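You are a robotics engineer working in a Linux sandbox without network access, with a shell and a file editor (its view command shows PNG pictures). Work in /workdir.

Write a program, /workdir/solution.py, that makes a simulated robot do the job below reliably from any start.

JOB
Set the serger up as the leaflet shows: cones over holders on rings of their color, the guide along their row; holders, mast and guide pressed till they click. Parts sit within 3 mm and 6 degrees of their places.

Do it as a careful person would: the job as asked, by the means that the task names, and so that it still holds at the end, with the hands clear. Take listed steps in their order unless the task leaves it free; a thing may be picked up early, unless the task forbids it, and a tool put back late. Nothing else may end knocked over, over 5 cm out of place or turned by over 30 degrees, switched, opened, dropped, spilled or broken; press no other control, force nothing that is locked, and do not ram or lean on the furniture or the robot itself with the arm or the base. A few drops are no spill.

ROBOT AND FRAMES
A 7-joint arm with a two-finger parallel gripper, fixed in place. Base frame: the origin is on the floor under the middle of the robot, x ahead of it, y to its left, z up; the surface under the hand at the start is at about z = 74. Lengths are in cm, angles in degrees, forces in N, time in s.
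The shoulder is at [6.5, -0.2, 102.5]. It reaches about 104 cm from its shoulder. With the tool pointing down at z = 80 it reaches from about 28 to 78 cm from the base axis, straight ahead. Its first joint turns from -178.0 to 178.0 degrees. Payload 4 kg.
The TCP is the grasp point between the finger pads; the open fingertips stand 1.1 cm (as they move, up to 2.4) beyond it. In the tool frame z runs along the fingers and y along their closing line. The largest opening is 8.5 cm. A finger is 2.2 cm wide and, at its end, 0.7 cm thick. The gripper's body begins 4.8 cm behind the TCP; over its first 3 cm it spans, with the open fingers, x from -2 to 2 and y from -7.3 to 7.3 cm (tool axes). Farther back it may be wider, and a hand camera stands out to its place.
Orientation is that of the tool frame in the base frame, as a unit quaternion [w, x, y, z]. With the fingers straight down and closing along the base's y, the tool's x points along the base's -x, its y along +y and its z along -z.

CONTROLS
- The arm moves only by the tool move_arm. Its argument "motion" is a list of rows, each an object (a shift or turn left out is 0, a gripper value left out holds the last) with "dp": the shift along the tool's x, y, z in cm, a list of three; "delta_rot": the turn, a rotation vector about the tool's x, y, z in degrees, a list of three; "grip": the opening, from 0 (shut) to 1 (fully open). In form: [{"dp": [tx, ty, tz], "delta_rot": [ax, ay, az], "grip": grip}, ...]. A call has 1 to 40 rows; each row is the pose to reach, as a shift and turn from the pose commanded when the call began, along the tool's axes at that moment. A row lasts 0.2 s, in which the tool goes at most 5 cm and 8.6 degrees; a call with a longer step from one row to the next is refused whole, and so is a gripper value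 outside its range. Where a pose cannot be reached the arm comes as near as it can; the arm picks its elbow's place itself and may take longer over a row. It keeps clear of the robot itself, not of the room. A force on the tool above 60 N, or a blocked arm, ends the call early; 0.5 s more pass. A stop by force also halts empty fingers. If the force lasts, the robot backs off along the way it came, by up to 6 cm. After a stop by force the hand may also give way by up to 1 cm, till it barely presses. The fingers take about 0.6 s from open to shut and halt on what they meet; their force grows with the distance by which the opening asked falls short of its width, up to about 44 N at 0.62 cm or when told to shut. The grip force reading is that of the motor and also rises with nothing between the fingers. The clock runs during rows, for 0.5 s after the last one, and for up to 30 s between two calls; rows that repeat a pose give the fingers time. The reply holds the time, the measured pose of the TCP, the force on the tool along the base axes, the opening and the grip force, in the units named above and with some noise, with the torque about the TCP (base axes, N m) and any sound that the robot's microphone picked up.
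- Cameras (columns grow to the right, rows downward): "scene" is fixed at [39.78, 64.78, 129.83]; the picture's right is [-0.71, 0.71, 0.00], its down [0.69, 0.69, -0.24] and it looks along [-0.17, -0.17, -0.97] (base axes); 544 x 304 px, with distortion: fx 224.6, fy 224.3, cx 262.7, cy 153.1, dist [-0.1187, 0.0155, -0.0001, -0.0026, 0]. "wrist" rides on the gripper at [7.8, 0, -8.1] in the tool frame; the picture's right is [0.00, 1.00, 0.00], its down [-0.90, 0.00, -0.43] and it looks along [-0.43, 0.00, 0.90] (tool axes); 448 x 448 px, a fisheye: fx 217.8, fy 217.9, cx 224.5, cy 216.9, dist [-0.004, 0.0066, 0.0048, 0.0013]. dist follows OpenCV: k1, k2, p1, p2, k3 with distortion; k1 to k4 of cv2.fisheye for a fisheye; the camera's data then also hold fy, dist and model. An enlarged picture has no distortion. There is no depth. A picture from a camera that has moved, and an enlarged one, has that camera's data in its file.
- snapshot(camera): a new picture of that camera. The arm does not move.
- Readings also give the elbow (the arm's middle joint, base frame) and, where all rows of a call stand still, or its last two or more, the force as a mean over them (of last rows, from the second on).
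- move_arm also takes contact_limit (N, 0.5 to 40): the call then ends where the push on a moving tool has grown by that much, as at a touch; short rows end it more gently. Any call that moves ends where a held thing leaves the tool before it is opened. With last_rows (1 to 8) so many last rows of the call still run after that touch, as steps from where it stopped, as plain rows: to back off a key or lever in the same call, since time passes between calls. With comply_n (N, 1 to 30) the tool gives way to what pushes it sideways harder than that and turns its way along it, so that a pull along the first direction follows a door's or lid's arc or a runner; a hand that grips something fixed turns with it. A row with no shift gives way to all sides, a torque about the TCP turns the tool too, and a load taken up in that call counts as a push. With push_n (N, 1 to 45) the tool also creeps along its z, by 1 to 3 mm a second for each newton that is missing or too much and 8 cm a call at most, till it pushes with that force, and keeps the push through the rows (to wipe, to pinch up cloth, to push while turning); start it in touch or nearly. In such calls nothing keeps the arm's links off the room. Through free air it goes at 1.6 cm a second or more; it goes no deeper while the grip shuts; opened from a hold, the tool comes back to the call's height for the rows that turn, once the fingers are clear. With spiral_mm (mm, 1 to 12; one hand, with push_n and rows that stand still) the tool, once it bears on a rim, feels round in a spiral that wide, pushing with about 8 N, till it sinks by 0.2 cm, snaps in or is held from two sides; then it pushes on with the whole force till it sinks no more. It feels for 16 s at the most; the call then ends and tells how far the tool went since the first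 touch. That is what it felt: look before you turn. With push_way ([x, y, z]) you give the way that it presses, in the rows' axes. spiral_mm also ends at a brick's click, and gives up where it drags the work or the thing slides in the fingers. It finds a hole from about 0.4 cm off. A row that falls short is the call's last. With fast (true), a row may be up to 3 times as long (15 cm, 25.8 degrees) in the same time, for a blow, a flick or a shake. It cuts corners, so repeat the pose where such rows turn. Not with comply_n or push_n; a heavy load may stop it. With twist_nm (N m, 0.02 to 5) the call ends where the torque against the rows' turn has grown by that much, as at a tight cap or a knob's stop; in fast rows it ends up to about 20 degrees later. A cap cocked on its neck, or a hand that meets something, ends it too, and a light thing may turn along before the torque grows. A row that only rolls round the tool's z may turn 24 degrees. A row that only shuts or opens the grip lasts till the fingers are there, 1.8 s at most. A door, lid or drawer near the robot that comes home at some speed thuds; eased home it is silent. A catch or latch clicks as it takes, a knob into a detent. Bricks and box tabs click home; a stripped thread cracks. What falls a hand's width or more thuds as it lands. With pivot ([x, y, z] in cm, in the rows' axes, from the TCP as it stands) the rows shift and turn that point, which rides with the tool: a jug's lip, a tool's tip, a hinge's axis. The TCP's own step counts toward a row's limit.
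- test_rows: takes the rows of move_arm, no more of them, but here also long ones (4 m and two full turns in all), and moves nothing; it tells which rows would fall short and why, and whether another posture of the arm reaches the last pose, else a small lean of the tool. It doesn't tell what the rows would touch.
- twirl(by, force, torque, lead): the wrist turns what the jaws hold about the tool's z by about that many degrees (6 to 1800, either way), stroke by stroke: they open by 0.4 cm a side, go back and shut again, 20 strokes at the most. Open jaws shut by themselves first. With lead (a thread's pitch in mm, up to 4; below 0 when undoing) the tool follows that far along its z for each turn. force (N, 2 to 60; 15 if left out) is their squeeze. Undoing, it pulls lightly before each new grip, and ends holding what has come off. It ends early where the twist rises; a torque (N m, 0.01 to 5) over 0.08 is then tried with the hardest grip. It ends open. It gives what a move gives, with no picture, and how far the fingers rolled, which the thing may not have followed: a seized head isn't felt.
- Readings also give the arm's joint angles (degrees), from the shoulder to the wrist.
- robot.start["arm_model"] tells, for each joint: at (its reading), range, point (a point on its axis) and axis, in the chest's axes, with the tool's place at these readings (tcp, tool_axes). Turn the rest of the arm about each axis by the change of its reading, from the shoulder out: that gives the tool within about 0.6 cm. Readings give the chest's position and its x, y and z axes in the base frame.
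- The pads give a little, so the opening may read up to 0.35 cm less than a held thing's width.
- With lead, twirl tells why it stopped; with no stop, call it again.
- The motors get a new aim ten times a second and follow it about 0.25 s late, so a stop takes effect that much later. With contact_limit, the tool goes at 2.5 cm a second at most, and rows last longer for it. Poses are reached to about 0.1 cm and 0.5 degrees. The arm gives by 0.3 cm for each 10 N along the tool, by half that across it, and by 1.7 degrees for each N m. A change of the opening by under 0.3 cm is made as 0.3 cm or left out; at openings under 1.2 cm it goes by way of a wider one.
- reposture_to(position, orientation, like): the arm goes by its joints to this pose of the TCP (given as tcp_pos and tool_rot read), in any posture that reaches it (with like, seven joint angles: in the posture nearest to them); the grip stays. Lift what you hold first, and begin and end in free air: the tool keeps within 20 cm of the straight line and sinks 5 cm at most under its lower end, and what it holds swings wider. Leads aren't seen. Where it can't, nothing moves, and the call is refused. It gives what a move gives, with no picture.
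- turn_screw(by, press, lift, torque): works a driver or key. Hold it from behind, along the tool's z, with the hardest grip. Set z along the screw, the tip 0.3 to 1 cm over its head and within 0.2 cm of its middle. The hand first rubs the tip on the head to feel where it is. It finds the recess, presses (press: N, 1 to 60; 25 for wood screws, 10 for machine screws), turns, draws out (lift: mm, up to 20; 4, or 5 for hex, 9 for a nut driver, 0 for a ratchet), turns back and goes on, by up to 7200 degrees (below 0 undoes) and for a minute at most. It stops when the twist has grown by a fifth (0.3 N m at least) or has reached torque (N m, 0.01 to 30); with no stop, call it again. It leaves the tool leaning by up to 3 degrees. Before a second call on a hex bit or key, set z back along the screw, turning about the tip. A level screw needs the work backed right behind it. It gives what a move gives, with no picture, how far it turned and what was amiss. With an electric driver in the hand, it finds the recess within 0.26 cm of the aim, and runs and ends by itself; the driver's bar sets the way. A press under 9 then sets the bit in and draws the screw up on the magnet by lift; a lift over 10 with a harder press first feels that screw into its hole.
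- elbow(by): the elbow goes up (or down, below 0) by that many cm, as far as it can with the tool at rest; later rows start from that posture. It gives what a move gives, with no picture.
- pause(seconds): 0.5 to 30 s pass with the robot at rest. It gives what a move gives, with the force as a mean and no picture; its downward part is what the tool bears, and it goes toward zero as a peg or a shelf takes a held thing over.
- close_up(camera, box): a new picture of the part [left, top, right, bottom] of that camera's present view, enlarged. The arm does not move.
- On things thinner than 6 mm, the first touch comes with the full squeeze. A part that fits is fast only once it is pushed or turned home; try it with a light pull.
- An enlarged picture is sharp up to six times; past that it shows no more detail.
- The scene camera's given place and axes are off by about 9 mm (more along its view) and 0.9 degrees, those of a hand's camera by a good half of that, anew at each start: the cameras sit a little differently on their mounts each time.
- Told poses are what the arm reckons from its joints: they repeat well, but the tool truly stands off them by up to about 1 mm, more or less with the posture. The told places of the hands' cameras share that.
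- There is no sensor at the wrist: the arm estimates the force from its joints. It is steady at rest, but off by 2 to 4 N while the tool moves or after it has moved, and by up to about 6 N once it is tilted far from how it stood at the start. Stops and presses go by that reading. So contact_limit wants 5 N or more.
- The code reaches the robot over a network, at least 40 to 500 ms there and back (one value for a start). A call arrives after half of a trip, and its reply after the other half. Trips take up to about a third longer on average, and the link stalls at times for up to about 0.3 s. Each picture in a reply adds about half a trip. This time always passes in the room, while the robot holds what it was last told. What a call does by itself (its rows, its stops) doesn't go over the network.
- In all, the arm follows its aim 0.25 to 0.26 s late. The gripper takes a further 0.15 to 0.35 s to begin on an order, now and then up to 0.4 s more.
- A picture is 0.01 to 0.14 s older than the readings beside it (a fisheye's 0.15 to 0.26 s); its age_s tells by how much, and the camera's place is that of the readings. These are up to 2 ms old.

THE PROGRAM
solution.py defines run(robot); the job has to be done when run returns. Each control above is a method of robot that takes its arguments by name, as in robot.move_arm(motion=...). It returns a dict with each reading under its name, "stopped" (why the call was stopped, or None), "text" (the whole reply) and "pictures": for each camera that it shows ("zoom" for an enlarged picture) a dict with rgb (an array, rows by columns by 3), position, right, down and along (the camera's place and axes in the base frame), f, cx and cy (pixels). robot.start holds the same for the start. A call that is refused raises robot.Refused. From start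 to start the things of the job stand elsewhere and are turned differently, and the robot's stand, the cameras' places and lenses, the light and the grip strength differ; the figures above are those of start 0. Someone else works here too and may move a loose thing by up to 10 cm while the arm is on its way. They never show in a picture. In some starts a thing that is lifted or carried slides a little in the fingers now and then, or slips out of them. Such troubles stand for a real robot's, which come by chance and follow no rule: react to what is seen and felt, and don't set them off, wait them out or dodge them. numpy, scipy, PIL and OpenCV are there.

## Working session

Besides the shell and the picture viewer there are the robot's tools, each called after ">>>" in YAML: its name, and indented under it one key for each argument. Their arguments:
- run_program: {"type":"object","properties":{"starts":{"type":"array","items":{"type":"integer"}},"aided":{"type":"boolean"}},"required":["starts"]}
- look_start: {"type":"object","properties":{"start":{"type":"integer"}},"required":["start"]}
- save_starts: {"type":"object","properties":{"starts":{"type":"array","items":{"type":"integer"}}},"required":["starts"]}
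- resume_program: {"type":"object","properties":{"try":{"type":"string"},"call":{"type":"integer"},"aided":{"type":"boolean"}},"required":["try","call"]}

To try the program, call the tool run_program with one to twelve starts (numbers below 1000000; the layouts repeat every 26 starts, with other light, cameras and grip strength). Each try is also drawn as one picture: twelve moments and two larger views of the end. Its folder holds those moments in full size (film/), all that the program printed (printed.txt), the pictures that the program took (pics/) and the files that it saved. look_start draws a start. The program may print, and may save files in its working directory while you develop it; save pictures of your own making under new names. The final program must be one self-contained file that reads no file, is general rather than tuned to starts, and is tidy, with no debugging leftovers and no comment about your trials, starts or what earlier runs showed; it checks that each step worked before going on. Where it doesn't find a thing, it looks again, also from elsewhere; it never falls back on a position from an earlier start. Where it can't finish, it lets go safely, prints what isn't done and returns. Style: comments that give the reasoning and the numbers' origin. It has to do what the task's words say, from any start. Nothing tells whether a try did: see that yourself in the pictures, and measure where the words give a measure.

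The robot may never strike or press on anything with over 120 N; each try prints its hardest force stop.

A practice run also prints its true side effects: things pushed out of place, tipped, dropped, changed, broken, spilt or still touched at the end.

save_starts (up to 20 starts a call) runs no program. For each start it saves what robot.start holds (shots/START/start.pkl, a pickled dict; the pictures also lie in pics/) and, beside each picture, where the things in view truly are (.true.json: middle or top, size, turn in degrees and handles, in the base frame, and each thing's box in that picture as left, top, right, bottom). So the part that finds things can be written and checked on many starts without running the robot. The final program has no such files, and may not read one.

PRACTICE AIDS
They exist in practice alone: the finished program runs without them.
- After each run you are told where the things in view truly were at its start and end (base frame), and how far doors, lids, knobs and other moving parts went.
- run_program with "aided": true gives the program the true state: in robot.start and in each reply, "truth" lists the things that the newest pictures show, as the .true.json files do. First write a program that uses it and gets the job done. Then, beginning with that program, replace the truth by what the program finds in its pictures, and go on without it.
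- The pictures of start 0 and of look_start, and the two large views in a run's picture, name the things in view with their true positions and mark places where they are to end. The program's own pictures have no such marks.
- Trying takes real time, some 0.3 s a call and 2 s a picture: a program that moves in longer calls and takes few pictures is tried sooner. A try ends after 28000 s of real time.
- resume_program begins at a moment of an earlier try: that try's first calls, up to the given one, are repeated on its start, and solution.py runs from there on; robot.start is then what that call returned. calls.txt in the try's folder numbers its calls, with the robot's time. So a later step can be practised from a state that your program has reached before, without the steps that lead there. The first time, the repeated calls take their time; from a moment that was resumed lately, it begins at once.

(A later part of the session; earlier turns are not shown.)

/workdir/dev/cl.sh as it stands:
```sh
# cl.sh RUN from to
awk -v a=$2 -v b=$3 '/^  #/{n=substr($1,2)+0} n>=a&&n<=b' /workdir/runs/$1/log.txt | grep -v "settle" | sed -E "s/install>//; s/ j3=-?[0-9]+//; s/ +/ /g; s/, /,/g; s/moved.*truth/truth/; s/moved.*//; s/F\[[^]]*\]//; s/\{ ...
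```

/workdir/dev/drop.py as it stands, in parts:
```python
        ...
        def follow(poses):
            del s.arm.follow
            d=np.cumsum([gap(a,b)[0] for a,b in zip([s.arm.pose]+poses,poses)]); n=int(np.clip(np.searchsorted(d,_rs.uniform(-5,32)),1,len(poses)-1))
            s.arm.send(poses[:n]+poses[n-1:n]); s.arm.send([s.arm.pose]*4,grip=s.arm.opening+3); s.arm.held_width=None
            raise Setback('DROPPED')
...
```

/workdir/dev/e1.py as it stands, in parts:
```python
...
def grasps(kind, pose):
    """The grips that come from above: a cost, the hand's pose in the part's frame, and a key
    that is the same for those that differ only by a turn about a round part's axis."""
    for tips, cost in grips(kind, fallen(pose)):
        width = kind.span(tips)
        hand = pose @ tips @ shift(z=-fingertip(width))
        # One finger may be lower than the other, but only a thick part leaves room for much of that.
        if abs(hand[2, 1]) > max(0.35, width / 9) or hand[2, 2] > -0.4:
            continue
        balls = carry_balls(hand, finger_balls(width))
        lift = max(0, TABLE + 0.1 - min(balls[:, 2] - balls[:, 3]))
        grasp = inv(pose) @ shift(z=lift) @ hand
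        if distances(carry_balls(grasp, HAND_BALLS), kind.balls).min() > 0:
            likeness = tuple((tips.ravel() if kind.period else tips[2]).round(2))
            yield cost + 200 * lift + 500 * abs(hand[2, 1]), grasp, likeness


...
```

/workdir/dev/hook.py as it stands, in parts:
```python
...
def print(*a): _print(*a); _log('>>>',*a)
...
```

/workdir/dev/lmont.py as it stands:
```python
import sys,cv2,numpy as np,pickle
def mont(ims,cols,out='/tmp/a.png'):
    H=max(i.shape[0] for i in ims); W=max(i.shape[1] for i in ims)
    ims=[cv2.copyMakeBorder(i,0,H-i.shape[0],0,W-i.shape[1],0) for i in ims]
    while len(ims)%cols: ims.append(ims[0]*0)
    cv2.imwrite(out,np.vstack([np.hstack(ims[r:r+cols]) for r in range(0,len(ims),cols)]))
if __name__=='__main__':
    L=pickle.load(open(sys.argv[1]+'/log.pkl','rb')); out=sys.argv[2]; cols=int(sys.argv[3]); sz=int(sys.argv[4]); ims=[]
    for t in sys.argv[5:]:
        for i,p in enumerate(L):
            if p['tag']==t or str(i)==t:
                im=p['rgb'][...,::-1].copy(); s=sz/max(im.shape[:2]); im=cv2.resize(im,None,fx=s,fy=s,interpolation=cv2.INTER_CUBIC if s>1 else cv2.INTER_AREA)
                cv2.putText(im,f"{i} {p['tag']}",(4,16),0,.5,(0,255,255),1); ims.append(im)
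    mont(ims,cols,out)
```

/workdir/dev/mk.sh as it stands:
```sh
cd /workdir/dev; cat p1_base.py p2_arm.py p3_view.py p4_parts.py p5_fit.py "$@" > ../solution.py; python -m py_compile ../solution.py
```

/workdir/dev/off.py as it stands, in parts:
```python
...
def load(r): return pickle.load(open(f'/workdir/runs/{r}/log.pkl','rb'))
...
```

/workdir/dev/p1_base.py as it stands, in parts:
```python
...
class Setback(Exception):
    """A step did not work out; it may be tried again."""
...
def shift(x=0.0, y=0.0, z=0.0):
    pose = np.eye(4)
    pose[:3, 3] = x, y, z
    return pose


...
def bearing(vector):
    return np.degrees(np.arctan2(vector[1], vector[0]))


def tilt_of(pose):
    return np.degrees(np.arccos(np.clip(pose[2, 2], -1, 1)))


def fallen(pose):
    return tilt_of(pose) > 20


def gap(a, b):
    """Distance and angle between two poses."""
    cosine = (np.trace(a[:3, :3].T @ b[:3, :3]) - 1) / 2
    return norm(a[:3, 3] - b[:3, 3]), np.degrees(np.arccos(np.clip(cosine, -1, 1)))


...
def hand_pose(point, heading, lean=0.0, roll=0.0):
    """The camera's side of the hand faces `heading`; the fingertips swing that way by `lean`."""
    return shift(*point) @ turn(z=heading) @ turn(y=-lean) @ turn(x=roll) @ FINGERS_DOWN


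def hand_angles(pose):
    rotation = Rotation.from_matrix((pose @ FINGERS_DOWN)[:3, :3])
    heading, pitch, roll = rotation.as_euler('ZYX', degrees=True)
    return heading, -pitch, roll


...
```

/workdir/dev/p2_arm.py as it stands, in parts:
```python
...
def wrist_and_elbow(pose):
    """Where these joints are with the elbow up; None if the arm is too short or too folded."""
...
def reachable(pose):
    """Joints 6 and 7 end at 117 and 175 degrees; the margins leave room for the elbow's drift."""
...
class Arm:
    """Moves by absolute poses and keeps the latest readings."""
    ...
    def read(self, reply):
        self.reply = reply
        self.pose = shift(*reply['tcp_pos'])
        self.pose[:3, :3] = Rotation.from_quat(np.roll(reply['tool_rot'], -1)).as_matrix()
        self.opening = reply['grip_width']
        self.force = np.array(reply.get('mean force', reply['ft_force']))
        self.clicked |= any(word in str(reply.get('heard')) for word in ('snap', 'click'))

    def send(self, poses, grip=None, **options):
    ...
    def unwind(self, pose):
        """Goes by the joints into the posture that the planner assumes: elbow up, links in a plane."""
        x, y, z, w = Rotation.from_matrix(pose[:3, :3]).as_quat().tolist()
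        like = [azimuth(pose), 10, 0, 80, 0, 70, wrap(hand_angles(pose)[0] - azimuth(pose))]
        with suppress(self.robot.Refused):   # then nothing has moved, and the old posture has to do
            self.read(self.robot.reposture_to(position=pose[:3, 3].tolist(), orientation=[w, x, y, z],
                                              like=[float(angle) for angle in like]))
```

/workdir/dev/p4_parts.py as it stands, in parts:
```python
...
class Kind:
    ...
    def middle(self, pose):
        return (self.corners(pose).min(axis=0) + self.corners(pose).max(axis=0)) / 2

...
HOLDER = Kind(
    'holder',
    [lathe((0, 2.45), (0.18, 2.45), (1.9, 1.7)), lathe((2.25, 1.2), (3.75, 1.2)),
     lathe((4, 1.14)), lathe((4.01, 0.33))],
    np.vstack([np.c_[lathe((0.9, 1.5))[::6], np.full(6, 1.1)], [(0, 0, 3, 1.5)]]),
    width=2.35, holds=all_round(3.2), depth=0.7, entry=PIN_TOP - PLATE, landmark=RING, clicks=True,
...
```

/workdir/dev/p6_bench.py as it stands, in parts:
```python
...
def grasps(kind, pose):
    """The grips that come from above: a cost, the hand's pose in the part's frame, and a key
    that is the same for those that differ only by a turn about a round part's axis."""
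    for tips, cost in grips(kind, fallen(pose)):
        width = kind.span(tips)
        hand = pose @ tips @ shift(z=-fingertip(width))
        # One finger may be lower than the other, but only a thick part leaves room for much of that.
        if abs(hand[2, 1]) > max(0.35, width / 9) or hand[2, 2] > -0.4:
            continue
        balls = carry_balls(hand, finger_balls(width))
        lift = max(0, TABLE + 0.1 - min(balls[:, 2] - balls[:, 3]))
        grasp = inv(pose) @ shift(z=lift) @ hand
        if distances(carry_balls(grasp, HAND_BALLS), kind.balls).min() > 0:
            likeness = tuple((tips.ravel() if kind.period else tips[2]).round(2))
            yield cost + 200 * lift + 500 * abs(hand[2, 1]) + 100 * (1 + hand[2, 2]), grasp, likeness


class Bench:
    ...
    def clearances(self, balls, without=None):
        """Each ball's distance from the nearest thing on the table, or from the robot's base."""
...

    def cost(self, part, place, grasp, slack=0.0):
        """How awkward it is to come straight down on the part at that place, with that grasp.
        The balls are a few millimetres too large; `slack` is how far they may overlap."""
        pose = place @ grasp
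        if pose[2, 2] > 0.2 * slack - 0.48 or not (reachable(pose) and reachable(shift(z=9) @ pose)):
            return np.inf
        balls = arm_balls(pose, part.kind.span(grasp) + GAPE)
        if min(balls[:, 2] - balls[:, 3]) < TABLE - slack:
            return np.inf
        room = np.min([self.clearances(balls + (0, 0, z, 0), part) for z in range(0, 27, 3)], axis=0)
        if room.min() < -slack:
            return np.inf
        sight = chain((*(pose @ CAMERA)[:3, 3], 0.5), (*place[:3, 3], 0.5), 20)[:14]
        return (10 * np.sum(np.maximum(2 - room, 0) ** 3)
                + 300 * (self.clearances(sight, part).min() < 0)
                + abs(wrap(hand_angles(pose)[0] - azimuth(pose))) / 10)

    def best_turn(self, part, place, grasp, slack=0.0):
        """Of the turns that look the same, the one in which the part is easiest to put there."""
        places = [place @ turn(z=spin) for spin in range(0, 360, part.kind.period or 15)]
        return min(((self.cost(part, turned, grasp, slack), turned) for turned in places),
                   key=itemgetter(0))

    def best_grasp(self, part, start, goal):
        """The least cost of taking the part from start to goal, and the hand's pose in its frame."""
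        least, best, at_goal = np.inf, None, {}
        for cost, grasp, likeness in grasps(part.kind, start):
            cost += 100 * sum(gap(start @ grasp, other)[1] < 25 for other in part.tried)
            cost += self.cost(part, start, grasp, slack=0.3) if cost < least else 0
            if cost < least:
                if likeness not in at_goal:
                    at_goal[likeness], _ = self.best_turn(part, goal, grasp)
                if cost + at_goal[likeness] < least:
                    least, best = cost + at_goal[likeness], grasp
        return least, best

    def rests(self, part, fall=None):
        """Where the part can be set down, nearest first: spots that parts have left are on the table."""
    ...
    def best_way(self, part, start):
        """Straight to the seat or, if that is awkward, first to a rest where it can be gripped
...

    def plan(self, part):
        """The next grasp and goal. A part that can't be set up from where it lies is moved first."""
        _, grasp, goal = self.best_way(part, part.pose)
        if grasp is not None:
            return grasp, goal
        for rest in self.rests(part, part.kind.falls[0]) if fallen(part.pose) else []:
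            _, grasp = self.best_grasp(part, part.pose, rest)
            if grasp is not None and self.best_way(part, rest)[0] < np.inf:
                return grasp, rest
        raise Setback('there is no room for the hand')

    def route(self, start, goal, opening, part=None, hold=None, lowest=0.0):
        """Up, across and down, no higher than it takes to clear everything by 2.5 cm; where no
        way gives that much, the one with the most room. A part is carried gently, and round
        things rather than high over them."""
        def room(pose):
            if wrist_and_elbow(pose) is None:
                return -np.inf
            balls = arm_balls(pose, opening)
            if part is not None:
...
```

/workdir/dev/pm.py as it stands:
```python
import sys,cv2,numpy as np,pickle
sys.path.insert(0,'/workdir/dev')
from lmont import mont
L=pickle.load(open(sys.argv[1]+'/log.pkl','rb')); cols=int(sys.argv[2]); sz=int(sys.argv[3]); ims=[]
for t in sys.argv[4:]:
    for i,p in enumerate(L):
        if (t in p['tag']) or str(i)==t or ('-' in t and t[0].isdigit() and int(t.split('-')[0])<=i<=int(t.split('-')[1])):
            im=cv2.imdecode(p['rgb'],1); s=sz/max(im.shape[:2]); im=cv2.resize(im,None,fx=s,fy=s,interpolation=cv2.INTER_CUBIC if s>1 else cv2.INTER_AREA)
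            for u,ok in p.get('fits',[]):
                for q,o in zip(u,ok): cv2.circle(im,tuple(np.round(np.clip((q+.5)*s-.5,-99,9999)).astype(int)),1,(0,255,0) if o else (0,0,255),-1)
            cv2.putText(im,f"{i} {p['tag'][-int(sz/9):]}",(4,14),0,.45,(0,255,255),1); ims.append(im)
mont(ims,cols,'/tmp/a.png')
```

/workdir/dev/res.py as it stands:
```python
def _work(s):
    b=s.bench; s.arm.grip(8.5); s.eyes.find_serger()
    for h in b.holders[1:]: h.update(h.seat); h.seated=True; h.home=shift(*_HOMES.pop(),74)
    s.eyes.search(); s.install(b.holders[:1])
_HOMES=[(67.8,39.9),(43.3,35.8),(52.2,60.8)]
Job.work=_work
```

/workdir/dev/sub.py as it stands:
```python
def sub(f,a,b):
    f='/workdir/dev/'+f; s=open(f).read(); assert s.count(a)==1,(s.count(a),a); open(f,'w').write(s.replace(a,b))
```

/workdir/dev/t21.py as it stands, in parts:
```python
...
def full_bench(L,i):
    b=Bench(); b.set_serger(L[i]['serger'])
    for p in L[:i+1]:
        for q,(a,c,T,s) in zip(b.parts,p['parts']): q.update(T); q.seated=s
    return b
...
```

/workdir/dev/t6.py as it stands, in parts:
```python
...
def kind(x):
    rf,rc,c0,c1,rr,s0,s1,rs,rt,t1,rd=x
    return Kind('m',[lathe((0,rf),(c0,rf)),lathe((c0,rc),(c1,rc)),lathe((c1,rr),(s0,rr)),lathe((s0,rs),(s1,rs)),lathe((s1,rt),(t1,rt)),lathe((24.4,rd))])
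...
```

```bash
cd /workdir && cat >> dev/res.py <<'E'
_run2=run
def run(robot):
    robot.start=dict(robot.pause(seconds=0.5)); robot.start['pictures']=robot.snapshot(camera='wrist')['pictures']; _run2(robot)
E
sh dev/mk.sh p6_bench.py p7_job.py hook.py res.py
```

```text
(no output)
```

>>> resume_program:
  try: "034_start109"
  call: 185
  aided: true

```text
start 109: the program ran to its end; ended at 1463 s after 326 calls; force stops 0; side effects: none; picture: runs/039_start109/film.png
truly, at the start (base frame, cm): serger cone middle [43.6, 45.7, 79.6], turned -133.0 degrees; serger cone middle [52.9, 34.1, 79.6], turned -110.0 degrees; serger cone middle [32.6, 43.9, 79.6], turned 130.0 degrees; serger cone middle [63.6, 58.3, 79.6], turned 103.0 degrees; trim catcher middle [47.6, -24.3, 76.5], turned -144.0 degrees; cone holder middle [43.3, 35.8, 76.0], turned 160.0 degrees; cone holder middle [30.1, 16.4, 76.0], turned -26.0 degrees; cone holder middle [52.2, 60.8, 76.0], turned 129.0 degrees; cone holder middle [67.8, 39.9, 76.0], turned 42.0 degrees; thread mast middle [58.2, 46.4, 87.0], turned -81.0 degrees; thread guide middle [53.7, -13.6, 75.2], turned 2.0 degrees; mast block middle [58.2, 46.4, 75.7], turned -81.0 degrees
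truly, at the end (base frame, cm): serger cone middle [43.6, 45.7, 79.6], turned -133.0 degrees; serger cone middle [52.9, 34.1, 79.6], turned -110.0 degrees; serger cone middle [32.6, 43.9, 79.6], turned 130.0 degrees; serger cone middle [63.6, 58.3, 79.6], turned 103.0 degrees; trim catcher middle [47.6, -24.3, 76.5], turned -144.0 degrees; cone holder middle [55.1, 21.0, 79.2], turned 158.0 degrees; cone holder middle [62.7, 21.0, 79.2], turned -96.0 degrees; cone holder middle [47.5, 21.0, 79.2], turned 53.0 degrees; cone holder middle [41.6, 36.4, 76.0], turned -13.0 degrees; thread mast middle [58.2, 46.4, 87.0], turned -81.0 degrees; thread guide middle [53.7, -13.6, 75.2], turned 2.0 degrees; mast block middle [58.2, 46.4, 75.7], turned -81.0 degrees
holder: things are no longer where they were
holder: things are no longer where they were
holder: things are no longer where they were
holder: things are no longer where they were
holder: things are no longer where they were
Stopped: the holder could not be seated.
Not in place: mast, yellow cone, red cone, green cone, blue cone, trim catcher, guide, holder
```

```bash
cd /workdir && sh dev/cl.sh 039_start109 1 400 | grep -E "holder|>>>|pick>grip|set_down|seat" | sed -E 's/_work>//; s/ at \[[^]]*\]//; s/ +/ /g' | cut -c1-125 | head -70
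```

```text
#23 13 find_upright fit holder 0.22 tilt 0.0 truth off [ 1.26 -0.13 0. ] tilt 180 (1)
#27 16 find_upright fit holder 0.21 tilt 0.0 truth off [-19.1 -7.35 -3.2 ] tilt 0 (1)
#35 21 find_upright fit holder 0.25 tilt 0.0 truth off [-20.05 -27.32 -3.2 ] tilt 0 (1)
#38 23 find_upright fit holder 0.29 tilt 0.0 truth off [0.91 1.86 0. ] tilt 180 (1)
#43 26 find_upright fit holder 0.24 tilt 0.0 truth off [-21. -15.62 -3.2 ] tilt 0 (1)
#54 31 find_upright fit holder 0.12 tilt 0.0 truth off [-35.16 50.78 0. ] tilt 180 (1)
#57 33 find_upright fit holder 0.23 tilt 0.0 truth off [ 1.28 -0.12 0. ] tilt 180 (1)
#64 37 find_fallen>survey>look fit holder 0.89 tilt 178.0 truth off [-0.12 -0.02 0.1 ] tilt 180 (57)
 #67 580s pick>grip p[63.38,34.42,110.99] a[30.9,20.2,0.0] w6.52 f0 
#72 41 pick fit holder 0.23 tilt 178.0 truth off [0.59 0.54 0.03] tilt 180 (1)
>>> holder: things are no longer where they were
#80 43 find_upright fit holder 0.39 tilt 0.0 truth off [ 2.6 -0.14 0. ] tilt 180 (1)
#83 45 find_upright fit holder 0.29 tilt 0.0 truth off [2.06 0.5 0. ] tilt 180 (1)
#90 49 find_fallen>survey>look fit holder 0.88 tilt 177.9 truth off [-0.08 -0.02 0.03] tilt 180 (57)
 #91 684s pick>grip p[59.3,26.72,111.04] a[26.8,14.9,-0.0] w6.52 f0 
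#96 52 pick fit holder 0.18 tilt 177.9 truth off [-2.09 0.09 0.03] tilt 180 (1)
>>> holder: things are no longer where they were
#104 54 find_upright fit holder 0.40 tilt 0.0 truth off [ 2.75 -0.07 0. ] tilt 180 (1)
#107 56 find_upright fit holder 0.40 tilt 0.0 truth off [ 2.6 -0.16 0. ] tilt 180 (1)
#114 60 find_fallen>survey>look fit holder 0.88 tilt 178.2 truth off [-0.09 -0.02 0.06] tilt 180 (57)
 #115 787s pick>grip p[59.61,26.76,111.02] a[26.7,14.9,-0.2] w6.52 f0 
#120 63 pick fit holder 0.21 tilt 178.2 truth off [1.18 0.96 0.03] tilt 180 (1)
>>> holder: things are no longer where they were
#128 65 find_upright fit holder 0.38 tilt 0.0 truth off [ 2.73 -0.04 0. ] tilt 180 (1)
#131 67 find_upright fit holder 0.20 tilt 0.0 truth off [0.38 0.47 0. ] tilt 180 (1)
#138 71 find_fallen>survey>look fit holder 0.87 tilt 177.7 truth off [-0.1 -0.02 0.11] tilt 180 (57)
 #139 891s pick>grip p[59.25,26.8,110.94] a[27.0,14.8,-0.1] w6.52 f0 
#144 74 pick fit holder 0.37 tilt 177.7 truth off [-0.1 0.03 0.04] tilt 180 (1)
>>> holder: things are no longer where they were
#151 76 find_upright fit holder 0.20 tilt 0.0 truth off [0.4 0.47 0. ] tilt 180 (1)
#154 78 find_upright fit holder 0.20 tilt 0.0 truth off [0.4 0.47 0. ] tilt 180 (1)
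#161 82 find_fallen>survey>look fit holder 0.87 tilt 177.9 truth off [-0.07 -0.02 0.02] tilt 180 (57)
 #162 981s pick>grip p[59.64,26.77,110.95] a[26.8,14.9,0.1] w6.52 f0 
#167 85 pick fit holder 0.22 tilt 177.9 truth off [-0.21 0.93 0.04] tilt 180 (1)
>>> holder: things are no longer where they were
#175 87 find_upright fit holder 0.39 tilt 0.0 truth off [ 2.76 -0.04 0. ] tilt 180 (1)
#178 89 find_upright fit holder 0.30 tilt 0.0 truth off [2.06 0.45 0. ] tilt 180 (1)
#185 93 find_fallen>survey>look fit holder 0.86 tilt 177.5 truth off [-0.11 -0.04 0.12] tilt 180 (57)
 #186 1083s pick>grip p[59.27,26.73,111.0] a[26.7,15.1,-0.0] w6.52 f0 
#191 96 pick fit holder 0.49 tilt 177.5 truth off [0. 0.1 0.04] tilt 180 (1)
#194 98 pick fit holder 0.47 tilt 177.5 truth off [0.04 0.11 0.04] tilt 180 (1)
 #197 1107s pick>grip p[74.59,40.98,78.4] a[-139.4,-57.7,-2.9] w4.8 f40 
#199 99 pick>measure_hold>look fit holder 0.58 tilt 178.5 truth off [-0.12 0.03 -0.19] tilt 180 (3)
 #200 1115s set_down>carry_over p[58.64,39.61,99.37] a[-55.9,-40.6,-2.0] w4.8 f40 
 #201 1120s set_down>carry_over p[43.88,37.95,99.45] a[53.1,-18.8,-1.6] w4.8 f39 
 #202 1125s set_down>carry_over p[44.27,50.04,99.49] a[179.7,7.6,-0.3] w4.8 f40 
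 #203 1128s set_down>carry_over p[49.95,51.03,85.9] a[-179.9,7.0,-0.1] w4.8 f39 
#204 100 set_down>carry_over>measure_hold>look fit holder 0.62 tilt 116.1 truth off [-0.18 0.04 -0.1 ] tilt 115 (3)
 #205 1130s set_down>go p[49.9,51.1,79.03] a[179.5,7.0,-0.1] w4.8 f39 
 #206 1132s set_down>lower>feel p[49.92,51.11,77.46] a[179.7,7.1,-0.1] w4.8 f40 
#213 102 find_upright fit holder 0.41 tilt 0.0 truth off [ 0.39 -0.44 0.2 ] tilt 113 (1)
#216 104 find_upright fit holder 0.38 tilt 0.0 truth off [ 0.36 -0.17 0.2 ] tilt 113 (1)
#223 108 find_fallen>survey>look fit holder 0.61 tilt 117.6 truth off [-0.17 -0.03 -0.08] tilt 113 (57)
 #224 1210s pick>grip p[35.15,32.89,110.95] a[48.9,15.2,0.0] w6.52 f0 
#228 110 pick fit holder 0.60 tilt 117.6 truth off [-0.26 0.03 0.13] tilt 113 (1)
#231 112 pick fit holder 0.57 tilt 117.6 truth off [-0.23 0.08 0.13] tilt 113 (1)
 #234 1228s pick>grip p[49.48,50.73,77.76] a[175.4,2.8,2.4] w4.56 f40 
#236 113 pick>measure_hold>look fit holder 0.62 tilt 114.1 truth off [-0.19 0.04 -0.11] tilt 113 (3)
 #237 1236s set_down>carry_over p[42.16,48.85,92.74] a[81.4,1.3,16.9] w4.56 f40 
 #238 1240s set_down>carry_over p[38.84,40.89,92.67] a[-13.0,0.5,31.8] w4.56 f39 
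 #239 1243s set_down>carry_over p[41.81,35.12,86.24] a[-13.0,0.5,31.8] w4.56 f39 
#240 114 set_down>carry_over>measure_hold>look fit holder 0.56 tilt 111.4 truth off [ 0.01 0.02 -0.06] tilt 111 (3)
 #241 1246s set_down>go p[41.72,35.06,79.17] a[-13.0,0.5,31.8] w4.56 f40 
 #242 1248s set_down>lower>feel p[41.72,35.07,77.65] a[-13.1,0.6,31.9] w4.56 f40 
#249 116 find_upright fit holder 0.37 tilt 0.0 truth off [-0.35 -0.13 0.2 ] tilt 113 (1)
#250 117 find_upright fit holder 0.25 tilt 0.0 truth off [-20.25 -4.84 -3.2 ] tilt 0 (1)
#251 118 find_upright fit holder 0.24 tilt 0.0 truth off [-14.38 19.01 0.2 ] tilt 113 (1)
#254 120 find_upright fit holder 0.37 tilt 0.0 truth off [-0.46 -0.35 0.2 ] tilt 113 (1)
#255 121 find_upright fit holder 0.25 tilt 0.0 truth off [-20.33 -4.78 -3.2 ] tilt 0 (1)
#256 122 find_upright fit holder 0.24 tilt 0.0 truth off [-14.45 19.06 0.2 ] tilt 113 (1)
```

```bash
cd /workdir/dev && cat > t22.py <<'E'
__name__='x'
exec(open('t21.py').read())
L=load('039_start109')
b=full_bench(L,41); q=b.holders[0]; print(tilt_of(q.pose))
for h,xy in zip(b.holders[1:],[(52.2,60.8),(43.3,35.8),(67.8,39.9)]): h.home=shift(*xy,74)
def show(b,q,n=8):
    ok=[(c,b.cost(q,q.pose,g,.3),np.round(hand_angles(q.pose@g)),round(180-tilt_of(g)),g) for c,g,k in grasps(q.kind,q.pose)]
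    ok=sorted([o for o in ok if o[1]<np.inf],key=lambda o:o[0]+o[1]); print(len(ok))
    for o in ok[:n]: print('  ',round(o[0]),round(o[1]),o[2],o[3],'seat %.0f'%b.best_turn(q,q.seat,o[4])[0])
show(b,q)
b=full_bench(L,109); q=b.holders[0]; print(tilt_of(q.pose),bearing(q.pose[:,2]),q.pose[:3,3])
for h,xy in zip(b.holders[1:],[(52.2,60.8),(43.3,35.8),(67.8,39.9)]): h.home=shift(*xy,74)
show(b,q); print(b.best_way(q,q.pose)[0])
E
python t22.py; python pm.py ../runs/039_start109 4 300 41 52 74 96
```

```text
178.01582425921396
9
   612 4 [ 2. 28. -0.] 150 seat inf
   616 13 [16. 28.  1.] 150 seat inf
   612 46 [-178.  -28.    0.] 150 seat inf
   652 36 [-164.  -58.   -1.] 120 seat inf
   621 109 [31. 28.  1.] 150 seat inf
   616 136 [-13.  28.  -1.] 150 seat inf
   656 118 [-150.  -58.   -2.] 120 seat inf
   616 160 [167. -28.   1.] 150 seat inf
117.59385429601764 175.18219787839286 [49.6  50.52 76.86]
2
   621 21 [174.   2.   2.] 120 seat inf
   696 30 [-179.    2.  -11.] 120 seat inf
inf
```

View /tmp/a.png

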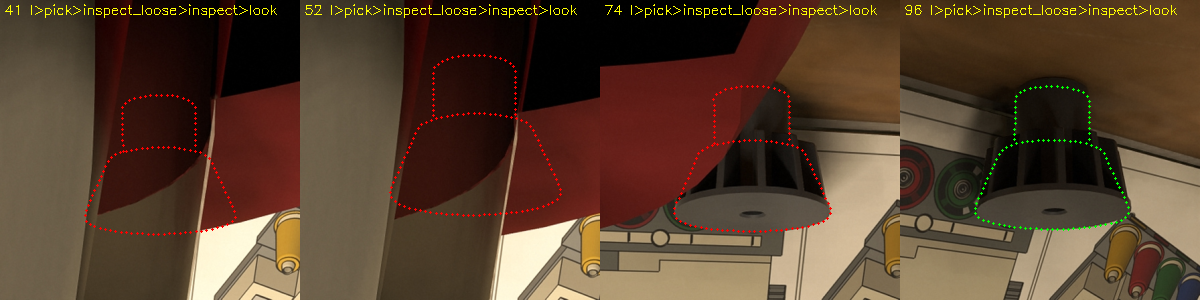

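```bash
cd /workdir/dev && python - <<'E'
from sub import sub
sub('p6_bench.py',''' + 500 * abs(hand[2, 1]) + 100 * (1 + hand[2, 2]), grasp''',''' + 500 * abs(hand[2, 1]), grasp''')
sub('p6_bench.py','''    def cost(self, part, place, grasp, slack=0.0):
        """How awkward it is to come straight down on the part at that place, with that grasp.
        The balls are a few millimetres too large; `slack` is how far they may overlap."""
''','''    def cost(self, part, place, grasp, slack=0.0, slanted=False):
        """How awkward it is to come straight down on the part at that place, with that grasp, and
        if `slanted` also along the fingers. The balls are a few millimetres too large; `slack` is
        how far they may overlap."""
''')
sub('p6_bench.py','''        room = np.min([self.clearances(balls + (0, 0, z, 0), part) for z in range(0, 27, 3)], axis=0)
''','''        way = [(0, 0, z) for z in range(0, 27, 3)]
        way += [z * pose[:3, 2] / pose[2, 2] for z in range(2, 12, 2) if slanted]
        room = np.min([self.clearances(balls + (*offset, 0), part) for offset in way], axis=0)
''')
sub('p6_bench.py','''                + 300 * (self.clearances(sight, part).min() < 0)
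''','''                + 300 * (self.clearances(sight, part).min() < 0) + 100 * (1 + pose[2, 2])
''')
sub('p6_bench.py','''self.cost(part, start, grasp, slack=0.3) if''','''self.cost(part, start, grasp, slack=0.3, slanted=fallen(start)) if''')
s=open('p6_bench.py').read(); a=s.index('    def plan('); b=s.index('    def route(')
s=s[:a]+'''    def ways_round(self, part):
        """Ways that first lay a fallen part down elsewhere, in the form that best_way gives."""
        for rest in self.rests(part, part.kind.falls[0]):
            cost, grasp = self.best_grasp(part, part.pose, rest)
            cost += self.best_way(part, rest)[0] if cost < np.inf else 0
            if cost < np.inf:
                yield cost, grasp, rest

    def plan(self, part):
        """The next grasp and goal. A part that can't be set up from where it lies is moved first."""
        ways = [self.best_way(part, part.pose)]
        if ways[0][0] == np.inf and fallen(part.pose):
            ways += islice(self.ways_round(part), 10)
        _, grasp, goal = min(ways, key=itemgetter(0))
        if grasp is None:
            raise Setback('there is no room for the hand')
        return grasp, goal

'''+s[b:]
open('p6_bench.py','w').write(s)
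E
python t21.py '03[36]'; python t18.py | tail -1; sh mk.sh p6_bench.py p7_job.py hook.py res.py
```

```text
033_start81 mast tilt 78 span 1.6 [135. -12.  -0.] -> (array([21.11, 50.25, 74.76]), 90) 7.1s
033_start82 mast tilt 97 there is no room for the hand 1.8s
033_start89 mast tilt 79 span 1.6 [117. -11.  -0.] -> (array([28.2 , 55.56, 74.76]), 90) 6.1s
036_start0 mast tilt 90 there is no room for the hand 2.2s
036_start1 holder tilt 102 span 4.0 [ 97. -26. -14.] -> (array([53.54,  8.88, 76.61]), 113) 35.7s
036_start1 trim catcher tilt 88 span 5.0 [-8. -0.  2.] -> (array([45.87, 19.66, 76.4 ]), 88) 10.1s
036_start2 trim catcher tilt 88 span 5.0 [-16.  -0.   2.] -> (array([57.86, -1.14, 76.4 ]), 88) 10.6s
036_start4 holder tilt 90 span 4.9 [117.  30.   9.] -> (array([44.4 , 30.58, 76.61]), 113) 42.1s
036_start4 blue cone tilt 91 span 4.9 [-71.  -3.  31.] -> (array([50.31, 57.35, 77.3 ]), 96) 28.0s
036_start4 trim catcher tilt 88 span 5.0 [176.  -0.  -2.] -> (array([ 46.32, -19.72,  76.4 ]), 88) 9.2s
4.9 [30. 30. -0.] [35.26 31.05 76.61] 113.0 25.801339864730835
```

>>> resume_program:
  try: "034_start109"
  call: 185
  aided: true

```text
start 109: the program ran to its end; ended at 770 s after 101 calls; force stops 0; side effects: none; picture: runs/040_start109/film.png
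truly, at the start (base frame, cm): serger cone middle [43.6, 45.7, 79.6], turned -133.0 degrees; serger cone middle [52.9, 34.1, 79.6], turned -110.0 degrees; serger cone middle [32.6, 43.9, 79.6], turned 130.0 degrees; serger cone middle [63.6, 58.3, 79.6], turned 103.0 degrees; trim catcher middle [47.6, -24.3, 76.5], turned -144.0 degrees; cone holder middle [43.3, 35.8, 76.0], turned 160.0 degrees; cone holder middle [30.1, 16.4, 76.0], turned -26.0 degrees; cone holder middle [52.2, 60.8, 76.0], turned 129.0 degrees; cone holder middle [67.8, 39.9, 76.0], turned 42.0 degrees; thread mast middle [58.2, 46.4, 87.0], turned -81.0 degrees; thread guide middle [53.7, -13.6, 75.2], turned 2.0 degrees; mast block middle [58.2, 46.4, 75.7], turned -81.0 degrees
truly, at the end (base frame, cm): serger cone middle [43.6, 45.7, 79.6], turned -133.0 degrees; serger cone middle [52.9, 34.1, 79.6], turned -110.0 degrees; serger cone middle [32.6, 43.9, 79.6], turned 130.0 degrees; serger cone middle [63.6, 58.3, 79.6], turned 103.0 degrees; trim catcher middle [47.6, -24.3, 76.5], turned -144.0 degrees; cone holder middle [55.1, 21.0, 79.2], turned 158.0 degrees; cone holder middle [62.7, 21.0, 79.2], turned -96.0 degrees; cone holder middle [47.5, 21.0, 79.2], turned 53.0 degrees; cone holder middle [75.0, 41.4, 76.0], turned 97.0 degrees; thread mast middle [58.2, 46.4, 87.0], turned -81.0 degrees; thread guide middle [53.7, -13.6, 75.2], turned 2.0 degrees; mast block middle [58.2, 46.4, 75.7], turned -81.0 degrees; leaflet middle [85.4, 54.6, 87.3], turned -86.0 degrees
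holder: there is no room for the hand
holder: there is no room for the hand
holder: there is no room for the hand
holder: there is no room for the hand
holder: there is no room for the hand
holder: there is no room for the hand
holder: there is no room for the hand
holder: there is no room for the hand
holder: there is no room for the hand
Stopped: the holder could not be seated.
Not in place: mast, yellow cone, red cone, green cone, blue cone, trim catcher, guide, holder
```

```bash
cd /workdir/dev && cat > t22.py <<'E'
__name__='x'
exec(open('t21.py').read())
L=load('040_start109')
b=full_bench(L,len(L)-1); q=b.holders[0]; print(tilt_of(q.pose))
for h,xy in zip(b.holders[1:],[(52.2,60.8),(43.3,35.8),(67.8,39.9)]): h.home=shift(*xy,74)
R=b.rests(q,HOLDER.falls[0]); print(len(R))
import collections; D=collections.defaultdict(str)
for rest in R: D[str(HOLDER.middle(rest)[:2].round())]+=' | %d: %.0f %.0f'%(round(bearing(rest[:,2])),b.best_grasp(q,q.pose,rest)[0],b.best_way(q,rest)[0])
for k,v in D.items(): print(k,v)
E
python t22.py
```

```text
177.98117270155544
27
[71. 41.]  | 0: inf inf | 90: 656 inf | 180: inf 360 | -90: inf 306
[69. 50.]  | 0: inf inf | 90: 657 inf | 180: inf inf | -90: inf 306
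[64. 38.]  | 0: inf inf | 90: inf inf | 180: inf inf | -90: inf 315
[50. 42.]  | 0: inf inf | 90: inf inf | 180: inf inf | -90: inf inf
[48. 51.]  | 180: inf 890 | -90: inf inf
[52. 61.]  | 0: 656 inf | 90: 805 inf | 180: inf 280 | -90: inf 352
[43. 36.]  | 0: 657 inf | 90: inf 1070 | 180: inf 353 | -90: inf 379
[38. 40.]  | 90: 684 inf
```

```bash
cd /workdir/dev && python - <<'E'
from sub import sub
sub('p6_bench.py','''            cost += self.best_way(part, rest)[0] if cost < np.inf else 0
            if cost < np.inf:
                yield cost, grasp, rest
''','''            if grasp is not None:            # at worst it has to be moved once more from there
                yield cost + 3 * gap(rest, part.pose)[0] + min(self.best_way(part, rest)[0], 2000), grasp, rest
''')
E
python t21.py '036'; sh mk.sh p6_bench.py p7_job.py hook.py res.py
```

```text
036_start0 mast tilt 90 there is no room for the hand 2.0s
036_start1 holder tilt 102 span 4.0 [ 97. -26. -14.] -> (array([53.54,  8.88, 76.61]), 113) 30.3s
036_start1 trim catcher tilt 88 span 5.0 [-8. -0.  2.] -> (array([ 54.26, -43.08,  76.4 ]), 88) 5.0s
036_start2 trim catcher tilt 88 span 5.0 [164.   0.  -2.] -> (array([ 41.47, -53.53,  76.4 ]), 88) 4.6s
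036_start4 holder tilt 90 span 4.9 [117.  30.   9.] -> (array([44.4 , 30.58, 76.61]), 113) 31.3s
036_start4 blue cone tilt 91 span 4.9 [-71.  -3.  31.] -> (array([50.31, 57.35, 77.3 ]), 96) 20.1s
036_start4 trim catcher tilt 88 span 5.0 [176.  -0.  -2.] -> (array([ 46.32, -19.72,  76.4 ]), 88) 4.7s
```

>>> resume_program:
  try: "034_start109"
  call: 185
  aided: true

```text
start 109: the program ran to its end; ended at 973 s after 220 calls; force stops 0; side effects: none; picture: runs/041_start109/film.png
truly, at the start (base frame, cm): serger cone middle [43.6, 45.7, 79.6], turned -133.0 degrees; serger cone middle [52.9, 34.1, 79.6], turned -110.0 degrees; serger cone middle [32.6, 43.9, 79.6], turned 130.0 degrees; serger cone middle [63.6, 58.3, 79.6], turned 103.0 degrees; trim catcher middle [47.6, -24.3, 76.5], turned -144.0 degrees; cone holder middle [43.3, 35.8, 76.0], turned 160.0 degrees; cone holder middle [30.1, 16.4, 76.0], turned -26.0 degrees; cone holder middle [52.2, 60.8, 76.0], turned 129.0 degrees; cone holder middle [67.8, 39.9, 76.0], turned 42.0 degrees; thread mast middle [58.2, 46.4, 87.0], turned -81.0 degrees; thread guide middle [53.7, -13.6, 75.2], turned 2.0 degrees; mast block middle [58.2, 46.4, 75.7], turned -81.0 degrees
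truly, at the end (base frame, cm): serger cone middle [43.6, 45.7, 79.6], turned -133.0 degrees; serger cone middle [52.9, 34.1, 79.6], turned -110.0 degrees; serger cone middle [32.6, 43.9, 79.6], turned 130.0 degrees; serger cone middle [63.6, 58.3, 79.6], turned 103.0 degrees; trim catcher middle [47.6, -24.3, 76.5], turned -144.0 degrees; cone holder middle [55.1, 21.0, 79.2], turned 158.0 degrees; cone holder middle [62.7, 21.0, 79.2], turned -96.0 degrees; cone holder middle [47.5, 21.0, 79.2], turned 53.0 degrees; cone holder middle [42.2, 36.2, 76.0], turned -96.0 degrees; thread mast middle [58.2, 46.4, 87.0], turned -81.0 degrees; thread guide middle [53.7, -13.6, 75.2], turned 2.0 degrees; mast block middle [58.2, 46.4, 75.7], turned -81.0 degrees
Stopped: the holder is nowhere to be seen.
Not in place: mast, yellow cone, red cone, green cone, blue cone, trim catcher, guide, holder
```

```bash
cd /workdir && sh dev/cl.sh 041_start109 60 400 | grep -E "holder|>>>|pick>grip|set_down|seat" | grep -v find_upright | sed -E 's/_work>//; s/ at \[[^]]*\]//; s/ +/ /g' | cut -c1-125 | head -30; grep "find_fallen>look" runs/041_start109/log.txt | head -5
```

```text
#63 36 find_fallen>survey>look fit holder 0.83 tilt 178.4 truth off [-0.07 -0.05 0.09] tilt 180 (57)
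 #66 581s pick>grip p[63.4,34.4,110.96] a[30.9,19.5,0.1] w6.52 f0 
#69 39 pick fit holder 0.89 tilt 178.4 truth off [-0.08 -0.07 0.03] tilt 180 (1)
#72 41 pick fit holder 0.93 tilt 178.4 truth off [-0.06 -0.04 0.03] tilt 180 (1)
 #75 596s pick>grip p[74.59,41.31,78.7] a[12.2,28.3,-0.3] w4.84 f40 
#77 42 pick>measure_hold>look fit holder 0.89 tilt 179.9 truth off [-0.09 -0.04 -0.06] tilt 180 (3)
 #78 603s set_down>carry_over p[71.3,38.44,85.81] a[-74.1,-35.5,16.8] w4.8 f38 
 #79 604s set_down>carry_over p[71.29,38.58,85.69] a[-74.2,-35.2,16.9] w4.8 f38 
#80 43 set_down>carry_over>measure_hold>look fit holder 0.88 tilt 115.1 truth off [-0.03 0.04 0. ] tilt 115 (3)
 #81 607s set_down>go p[71.32,38.44,78.67] a[-74.2,-35.2,16.9] w4.8 f38 
 #82 609s set_down>lower>feel p[71.36,38.44,77.33] a[-74.0,-35.3,17.2] w4.8 f38 
#99 51 find_fallen>survey>look fit holder 0.64 tilt 116.1 truth off [ 0.04 0.01 -0.12] tilt 113 (57)
 #100 689s pick>grip p[55.91,25.63,111.1] a[27.5,15.0,-0.0] w6.52 f0 
#104 54 pick fit holder 0.54 tilt 116.1 truth off [0.02 0.09 0.1 ] tilt 113 (1)
#108 57 pick fit holder 0.55 tilt 116.1 truth off [0.02 0.13 0.1 ] tilt 113 (1)
 #110 705s pick>grip p[70.6,39.2,77.63] a[89.0,3.2,-12.0] w4.8 f41 
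#112 58 pick>measure_hold>look fit holder 0.58 tilt 113.4 truth off [0.06 0.13 0. ] tilt 113 (3)
 #113 712s set_down>carry_over p[52.94,38.41,98.68] a[174.0,6.5,-0.7] w4.8 f39 
 #114 716s set_down>carry_over p[49.68,51.02,85.95] a[-179.9,7.2,-0.2] w4.8 f40 
#115 59 set_down>carry_over>measure_hold>look fit holder 0.62 tilt 109.6 truth off [-0.13 0.05 -0.09] tilt 110 (3)
 #116 718s set_down>go p[49.56,50.96,79.3] a[-179.9,3.7,0.2] w4.8 f40 
 #117 720s set_down>lower>feel p[49.6,50.99,77.77] a[-179.9,3.7,0.2] w4.8 f40 
#134 67 find_fallen>survey>look fit holder 0.64 tilt 117.2 truth off [-0.13 0.01 -0.07] tilt 113 (57)
 #135 800s pick>grip p[35.11,32.91,110.9] a[48.5,15.3,0.3] w6.52 f0 
#139 69 pick fit holder 0.60 tilt 117.2 truth off [-0.19 0.05 0.13] tilt 113 (1)
#142 71 pick fit holder 0.59 tilt 117.2 truth off [-0.17 0.09 0.13] tilt 113 (1)
 #144 817s pick>grip p[49.58,50.55,77.75] a[175.3,2.5,-0.2] w4.52 f40 
#146 72 pick>measure_hold>look fit holder 0.62 tilt 112.7 truth off [ 0.2 -0.08 -0.14] tilt 113 (3)
 #147 825s set_down>carry_over p[47.23,45.16,92.73] a[69.1,4.3,0.1] w4.48 f39 
 #148 830s set_down>carry_over p[44.05,38.6,92.68] a[-63.7,6.3,0.1] w4.48 f39 
  #57 pic 33 _work>search>scan>find_fallen>look
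  #93 pic 48 _work>install>search>scan>find_fallen>look
  #128 pic 64 _work>install>search>scan>find_fallen>look
  #167 pic 82 _work>install>search>scan>find_fallen>look
```

```bash
cd /workdir && awk '/^  #/{n=substr($1,2)+0} n>=149' runs/041_start109/log.txt | grep -v "     fit" | sed -E 's/_work>install>//; s/search>scan>//; s/F\[[^]]*\]//' | cut -c1-170 | sed -n '3,32p;66,72p'
```

```text
  #151 835s set_down>go p[43.58, 37.51, 79.17] a[-90.8, 3.6, -12.7]  w4.48 f39 j3=45  
  #152 837s set_down>lower>feel p[43.56, 37.53, 77.86] a[-90.8, 3.6, -12.7]  w4.48 f38 j3=46 {'contact_limit': 7.0} {'stopped': 'stopped in row 6: TOUCH'}
  #153 839s set_down>let_go>grip p[43.56, 37.54, 77.86] a[-90.8, 3.6, -12.7]  w5.76 f0 j3=46  
  #154 841s set_down>let_go>go p[43.56, 37.56, 86.82] a[-90.8, 3.6, -12.7]  w5.76 f0 j3=47  
  #155 846s hover p[37.66, 30.97, 111.09] a[-17.5, 9.9, -6.0]  w5.76 f0 j3=41  
  #156 849s hover p[36.14, 28.86, 110.99] a[43.8, 15.0, -0.1]  w5.76 f0 j3=33  
  #157 850s hover>grip p[36.14, 28.87, 110.98] a[43.7, 15.0, -0.1]  w8.52 f0 j3=33  
  #158 pic 74 overview>look
  #159 pic 75 find_upright>inspect_loose>inspect>look
  #160 pic 76 find_upright>inspect_loose>inspect>look
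  #161 pic 77 find_upright>inspect_loose>inspect>look
  #162 855s hover p[36.17, 28.98, 110.97] a[43.8, 15.0, -0.1]  w8.52 f0 j3=33  
  #163 pic 78 overview>look
  #164 pic 79 find_upright>inspect_loose>inspect>look
  #165 pic 80 find_upright>inspect_loose>inspect>look
  #166 pic 81 find_upright>inspect_loose>inspect>look
  #167 pic 82 find_fallen>look
  #168 868s find_fallen>survey>hover p[46.55, 29.92, 110.97] a[36.8, 14.9, 0.3]  w8.52 f0 j3=39  
  #169 pic 83 find_fallen>survey>look
  #170 879s find_fallen>survey>hover p[31.13, 37.9, 111.02] a[56.4, 15.4, -0.2]  w8.52 f0 j3=28  
  #171 pic 84 find_fallen>survey>look
  #172 890s find_fallen>survey>hover p[28.87, 19.14, 111.01] a[39.8, 14.7, 0.2]  w8.52 f0 j3=27  
  #173 pic 85 find_fallen>survey>look
  #174 911s pick>grip p[28.87, 19.16, 111.01] a[39.5, 14.7, 0.2]  w3.96 f0 j3=27  
  #175 915s pick p[43.45, 28.9, 88.05] a[94.6, 22.3, -0.4]  w3.96 f0 j3=24  
  #176 pic 86 pick>overview>look
  #177 pic 87 pick>inspect_loose>inspect>look
  #178 919s pick>feel p[43.27, 30.94, 83.02] a[94.6, 22.3, -0.4]  w3.96 f0 j3=19 {'contact_limit': 7.0} 
  #179 pic 88 pick>overview>look
  #180 pic 89 pick>inspect_loose>inspect>look
  #214 969s hover p[43.41, 35.34, 95.32] a[176.7, -56.5, -17.9]  w3.52 f0 j3=71  {'out of reach, approached as far as the arm can': "row 1 (row 1: the arm would meet the 
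  #215 970s hover p[43.41, 35.34, 95.32] a[176.7, -56.5, -17.9]  w3.52 f0 j3=71  {'out of reach, approached as far as the arm can': "row 1 (row 1: the arm would meet the 
  #216 971s hover p[43.41, 35.34, 95.32] a[176.7, -56.5, -17.9]  w3.52 f0 j3=71  {'out of reach, approached as far as the arm can': "row 1 (row 1: the arm would meet the 
  #217 972s hover p[43.41, 35.34, 95.32] a[176.7, -56.5, -17.9]  w3.52 f0 j3=71  {'out of reach, approached as far as the arm can': "row 1 (row 1: the arm would meet the 
  #218 973s hover p[43.41, 35.34, 95.32] a[176.7, -56.5, -17.9]  w3.52 f0 j3=71  {'out of reach, approached as far as the arm can': "row 1 (row 1: the arm would meet the 
>>> Stopped: the holder is nowhere to be seen.
>>> Not in place: mast, yellow cone, red cone, green cone, blue cone, trim catcher, guide, holder
```

```bash
cd /workdir && awk '/^  #/{n=substr($1,2)+0} n>=181&&n<=196' runs/041_start109/log.txt | grep -v "     fit" | sed -E 's/_work>install>//; s/search>scan>//; s/F\[[^]]*\]//; s/out of reach, approached as far as the arm can/OOR/' | cut -c1-290
```

```text
  #181 924s pick>feel p[43.05, 33.6, 76.84] a[92.4, 22.9, 0.1]  w3.96 f0 j3=14 {'contact_limit': 7.0} 
  #182 925s pick>settle p[43.04, 33.6, 76.84] a[92.4, 22.9, -0.1]  w3.96 f0 j3=14  
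  #183 926s pick>settle p[43.01, 33.48, 76.83] a[92.4, 22.9, -0.1]  w3.96 f0 j3=14  
  #184 927s pick>settle p[43.07, 33.54, 76.84] a[92.4, 22.9, -0.1]  w3.96 f0 j3=14  
  #185 929s pick>grip p[43.08, 33.54, 76.87] a[92.4, 22.9, -0.1]  w2.24 f39 j3=14  
  #186 931s pick>go p[43.08, 33.58, 82.83] a[92.5, 22.8, -0.0]  w2.24 f39 j3=20  
  #187 pic 90 pick>measure_hold>look
  #188 936s set_down>carry_over p[43.43, 35.11, 87.28] a[168.6, -48.2, -15.9]  w2.24 f39 j3=62  
  #189 938s set_down>carry_over p[43.33, 35.3, 87.71] a[177.9, -56.3, -16.4]  w2.24 f40 j3=66  
  #190 pic 91 set_down>carry_over>measure_hold>look
  #191 941s set_down>go p[43.38, 35.28, 80.81] a[177.1, -56.3, -17.3]  w2.24 f40 j3=59  
  #192 943s set_down>lower>feel p[43.39, 35.32, 79.39] a[176.7, -56.5, -17.9]  w2.24 f40 j3=58 {'contact_limit': 7.0} {'stopped': 'stopped in row 7: TOUCH'}
  #193 945s set_down>let_go>grip p[43.4, 35.31, 79.39] a[176.7, -56.5, -17.9]  w3.52 f0 j3=58  
  #194 947s set_down>let_go>go p[43.37, 35.26, 88.34] a[176.7, -56.5, -17.9]  w3.52 f0 j3=67  
  #195 948s hover p[43.41, 35.34, 95.39] a[176.9, -56.4, -17.7]  w3.52 f0 j3=71  {'OOR': "row 2 (row 2: the arm would meet the robot's body; short by 0.6 cm and 0.0 degrees)"}
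  #196 949s hover p[43.41, 35.34, 95.32] a[176.7, -56.5, -17.9]  w3.52 f0 j3=71  {'OOR': "row 1 (row 1: the arm would meet the robot's body; short by 3.9 cm and 0.0 degrees)"}
```

```bash
cd /workdir && tail -3 runs/041_start109/calls.txt; cat > dev/x5.py <<'E'
def run(robot):
    robot.start=robot.pause(seconds=0.5); a=Arm(robot)
    def show(t): print(t,a.reply['tcp_pos'],np.round(hand_angles(a.pose)),a.reply['joint angles'],a.reply['elbow'],[v for k,v in a.reply.items() if k.startswith('out of')])
    show('start')
    a.read(robot.elbow(by=30)); show('elbow')
    a.send([shift(z=z)@a.pose for z in (4,8,12,16)]); show('up')
E
sh dev/mk.sh x5.py; grep -n "94[89]\.[0-9] s" runs/041_start109/calls.txt
```

```text
403 970.8 s move_arm
404 971.8 s move_arm
405 972.9 s move_arm
382:382 948.3 s move_arm
383:383 949.3 s move_arm
```

>>> resume_program:
  try: "041_start109"
  call: 383
  aided: true

```text
start 109: the program ran to its end; ended at 950 s after 3 calls; force stops 1, the hardest at 129 N; side effects: none; picture: runs/042_start109/film.png
truly, at the start (base frame, cm): serger cone middle [43.6, 45.7, 79.6], turned -133.0 degrees; serger cone middle [52.9, 34.1, 79.6], turned -110.0 degrees; serger cone middle [32.6, 43.9, 79.6], turned 130.0 degrees; serger cone middle [63.6, 58.3, 79.6], turned 103.0 degrees; trim catcher middle [47.6, -24.3, 76.5], turned -144.0 degrees; cone holder middle [43.3, 35.8, 76.0], turned 160.0 degrees; cone holder middle [30.1, 16.4, 76.0], turned -26.0 degrees; cone holder middle [52.2, 60.8, 76.0], turned 129.0 degrees; cone holder middle [67.8, 39.9, 76.0], turned 42.0 degrees; thread mast middle [58.2, 46.4, 87.0], turned -81.0 degrees; thread guide middle [53.7, -13.6, 75.2], turned 2.0 degrees; mast block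 middle [58.2, 46.4, 75.7], turned -81.0 degrees
truly, at the end (base frame, cm): serger cone middle [43.6, 45.7, 79.6], turned -133.0 degrees; serger cone middle [61.7, 31.7, 76.5], turned -84.0 degrees; serger cone middle [32.6, 43.9, 79.6], turned 130.0 degrees; serger cone middle [63.6, 58.3, 79.6], turned 103.0 degrees; trim catcher middle [47.6, -24.3, 76.5], turned -144.0 degrees; cone holder middle [55.1, 21.0, 79.2], turned 158.0 degrees; cone holder middle [62.7, 21.0, 79.2], turned -96.0 degrees; cone holder middle [47.5, 21.0, 79.2], turned 53.0 degrees; cone holder middle [52.2, 61.6, 76.0], turned -95.0 degrees; thread mast middle [54.7, 42.8, 87.0], turned -104.0 degrees; mast block middle [54.8, 42.8, 75.7], turned -119.0 degrees
start [55.38, 44.53, 115.54] [143. -42.  -3.] [60.6, 59.6, 30.2, 1.5, 16.7, 112.5, 105.6] [24.4, 31.5, 123.49] []
elbow [55.38, 44.53, 115.54] [143. -42.  -3.] [60.6, 59.6, 30.2, 1.5, 16.7, 112.5, 105.6] [24.4, 31.5, 123.49] ['row 1']
up [55.34, 44.42, 115.83] [143. -42.  -3.] [60.6, 59.5, 30.3, 1.2, 16.7, 112.7, 105.8] [24.39, 31.4, 123.61] ['row 1 (row 1: joint 4 at its end (1 is at the shoulder); short by 3.8 cm and 0.0 degrees)']
```

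```bash
cd /workdir && cat > dev/x5.py <<'E'
def run(robot):
    a=Arm(robot)
    def show(t): print(t,a.reply['tcp_pos'],np.round(hand_angles(a.pose)),a.reply['joint angles'],a.reply['elbow'],[v[:60] for k,v in a.reply.items() if k.startswith('out of')])
    def go(t,*p):
        with suppress(Setback): a.go(hand_pose(*p))
        show(t)
    a.follow([shift(z=z)@a.pose for z in (3,6,9,12)]); a.unwind(hand_pose((43,33,112),45,15))
    go('a',(43.08,33.58,93),92.5,22.8)
    go('b',(43.33,35.3,93),177.9,-56.3,-16.4); print(wrist_and_elbow(a.pose),[reachable(shift(z=z)@a.pose) for z in range(0,20,3)])
    go('c',(43.33,35.3,111),177.9,-56.3,-16.4)
    a.read(robot.elbow(by=30)); show('elbow')
    go('c',(43.33,35.3,111),177.9,-56.3,-16.4)
E
sh dev/mk.sh x5.py
```

```text
(no output)
```

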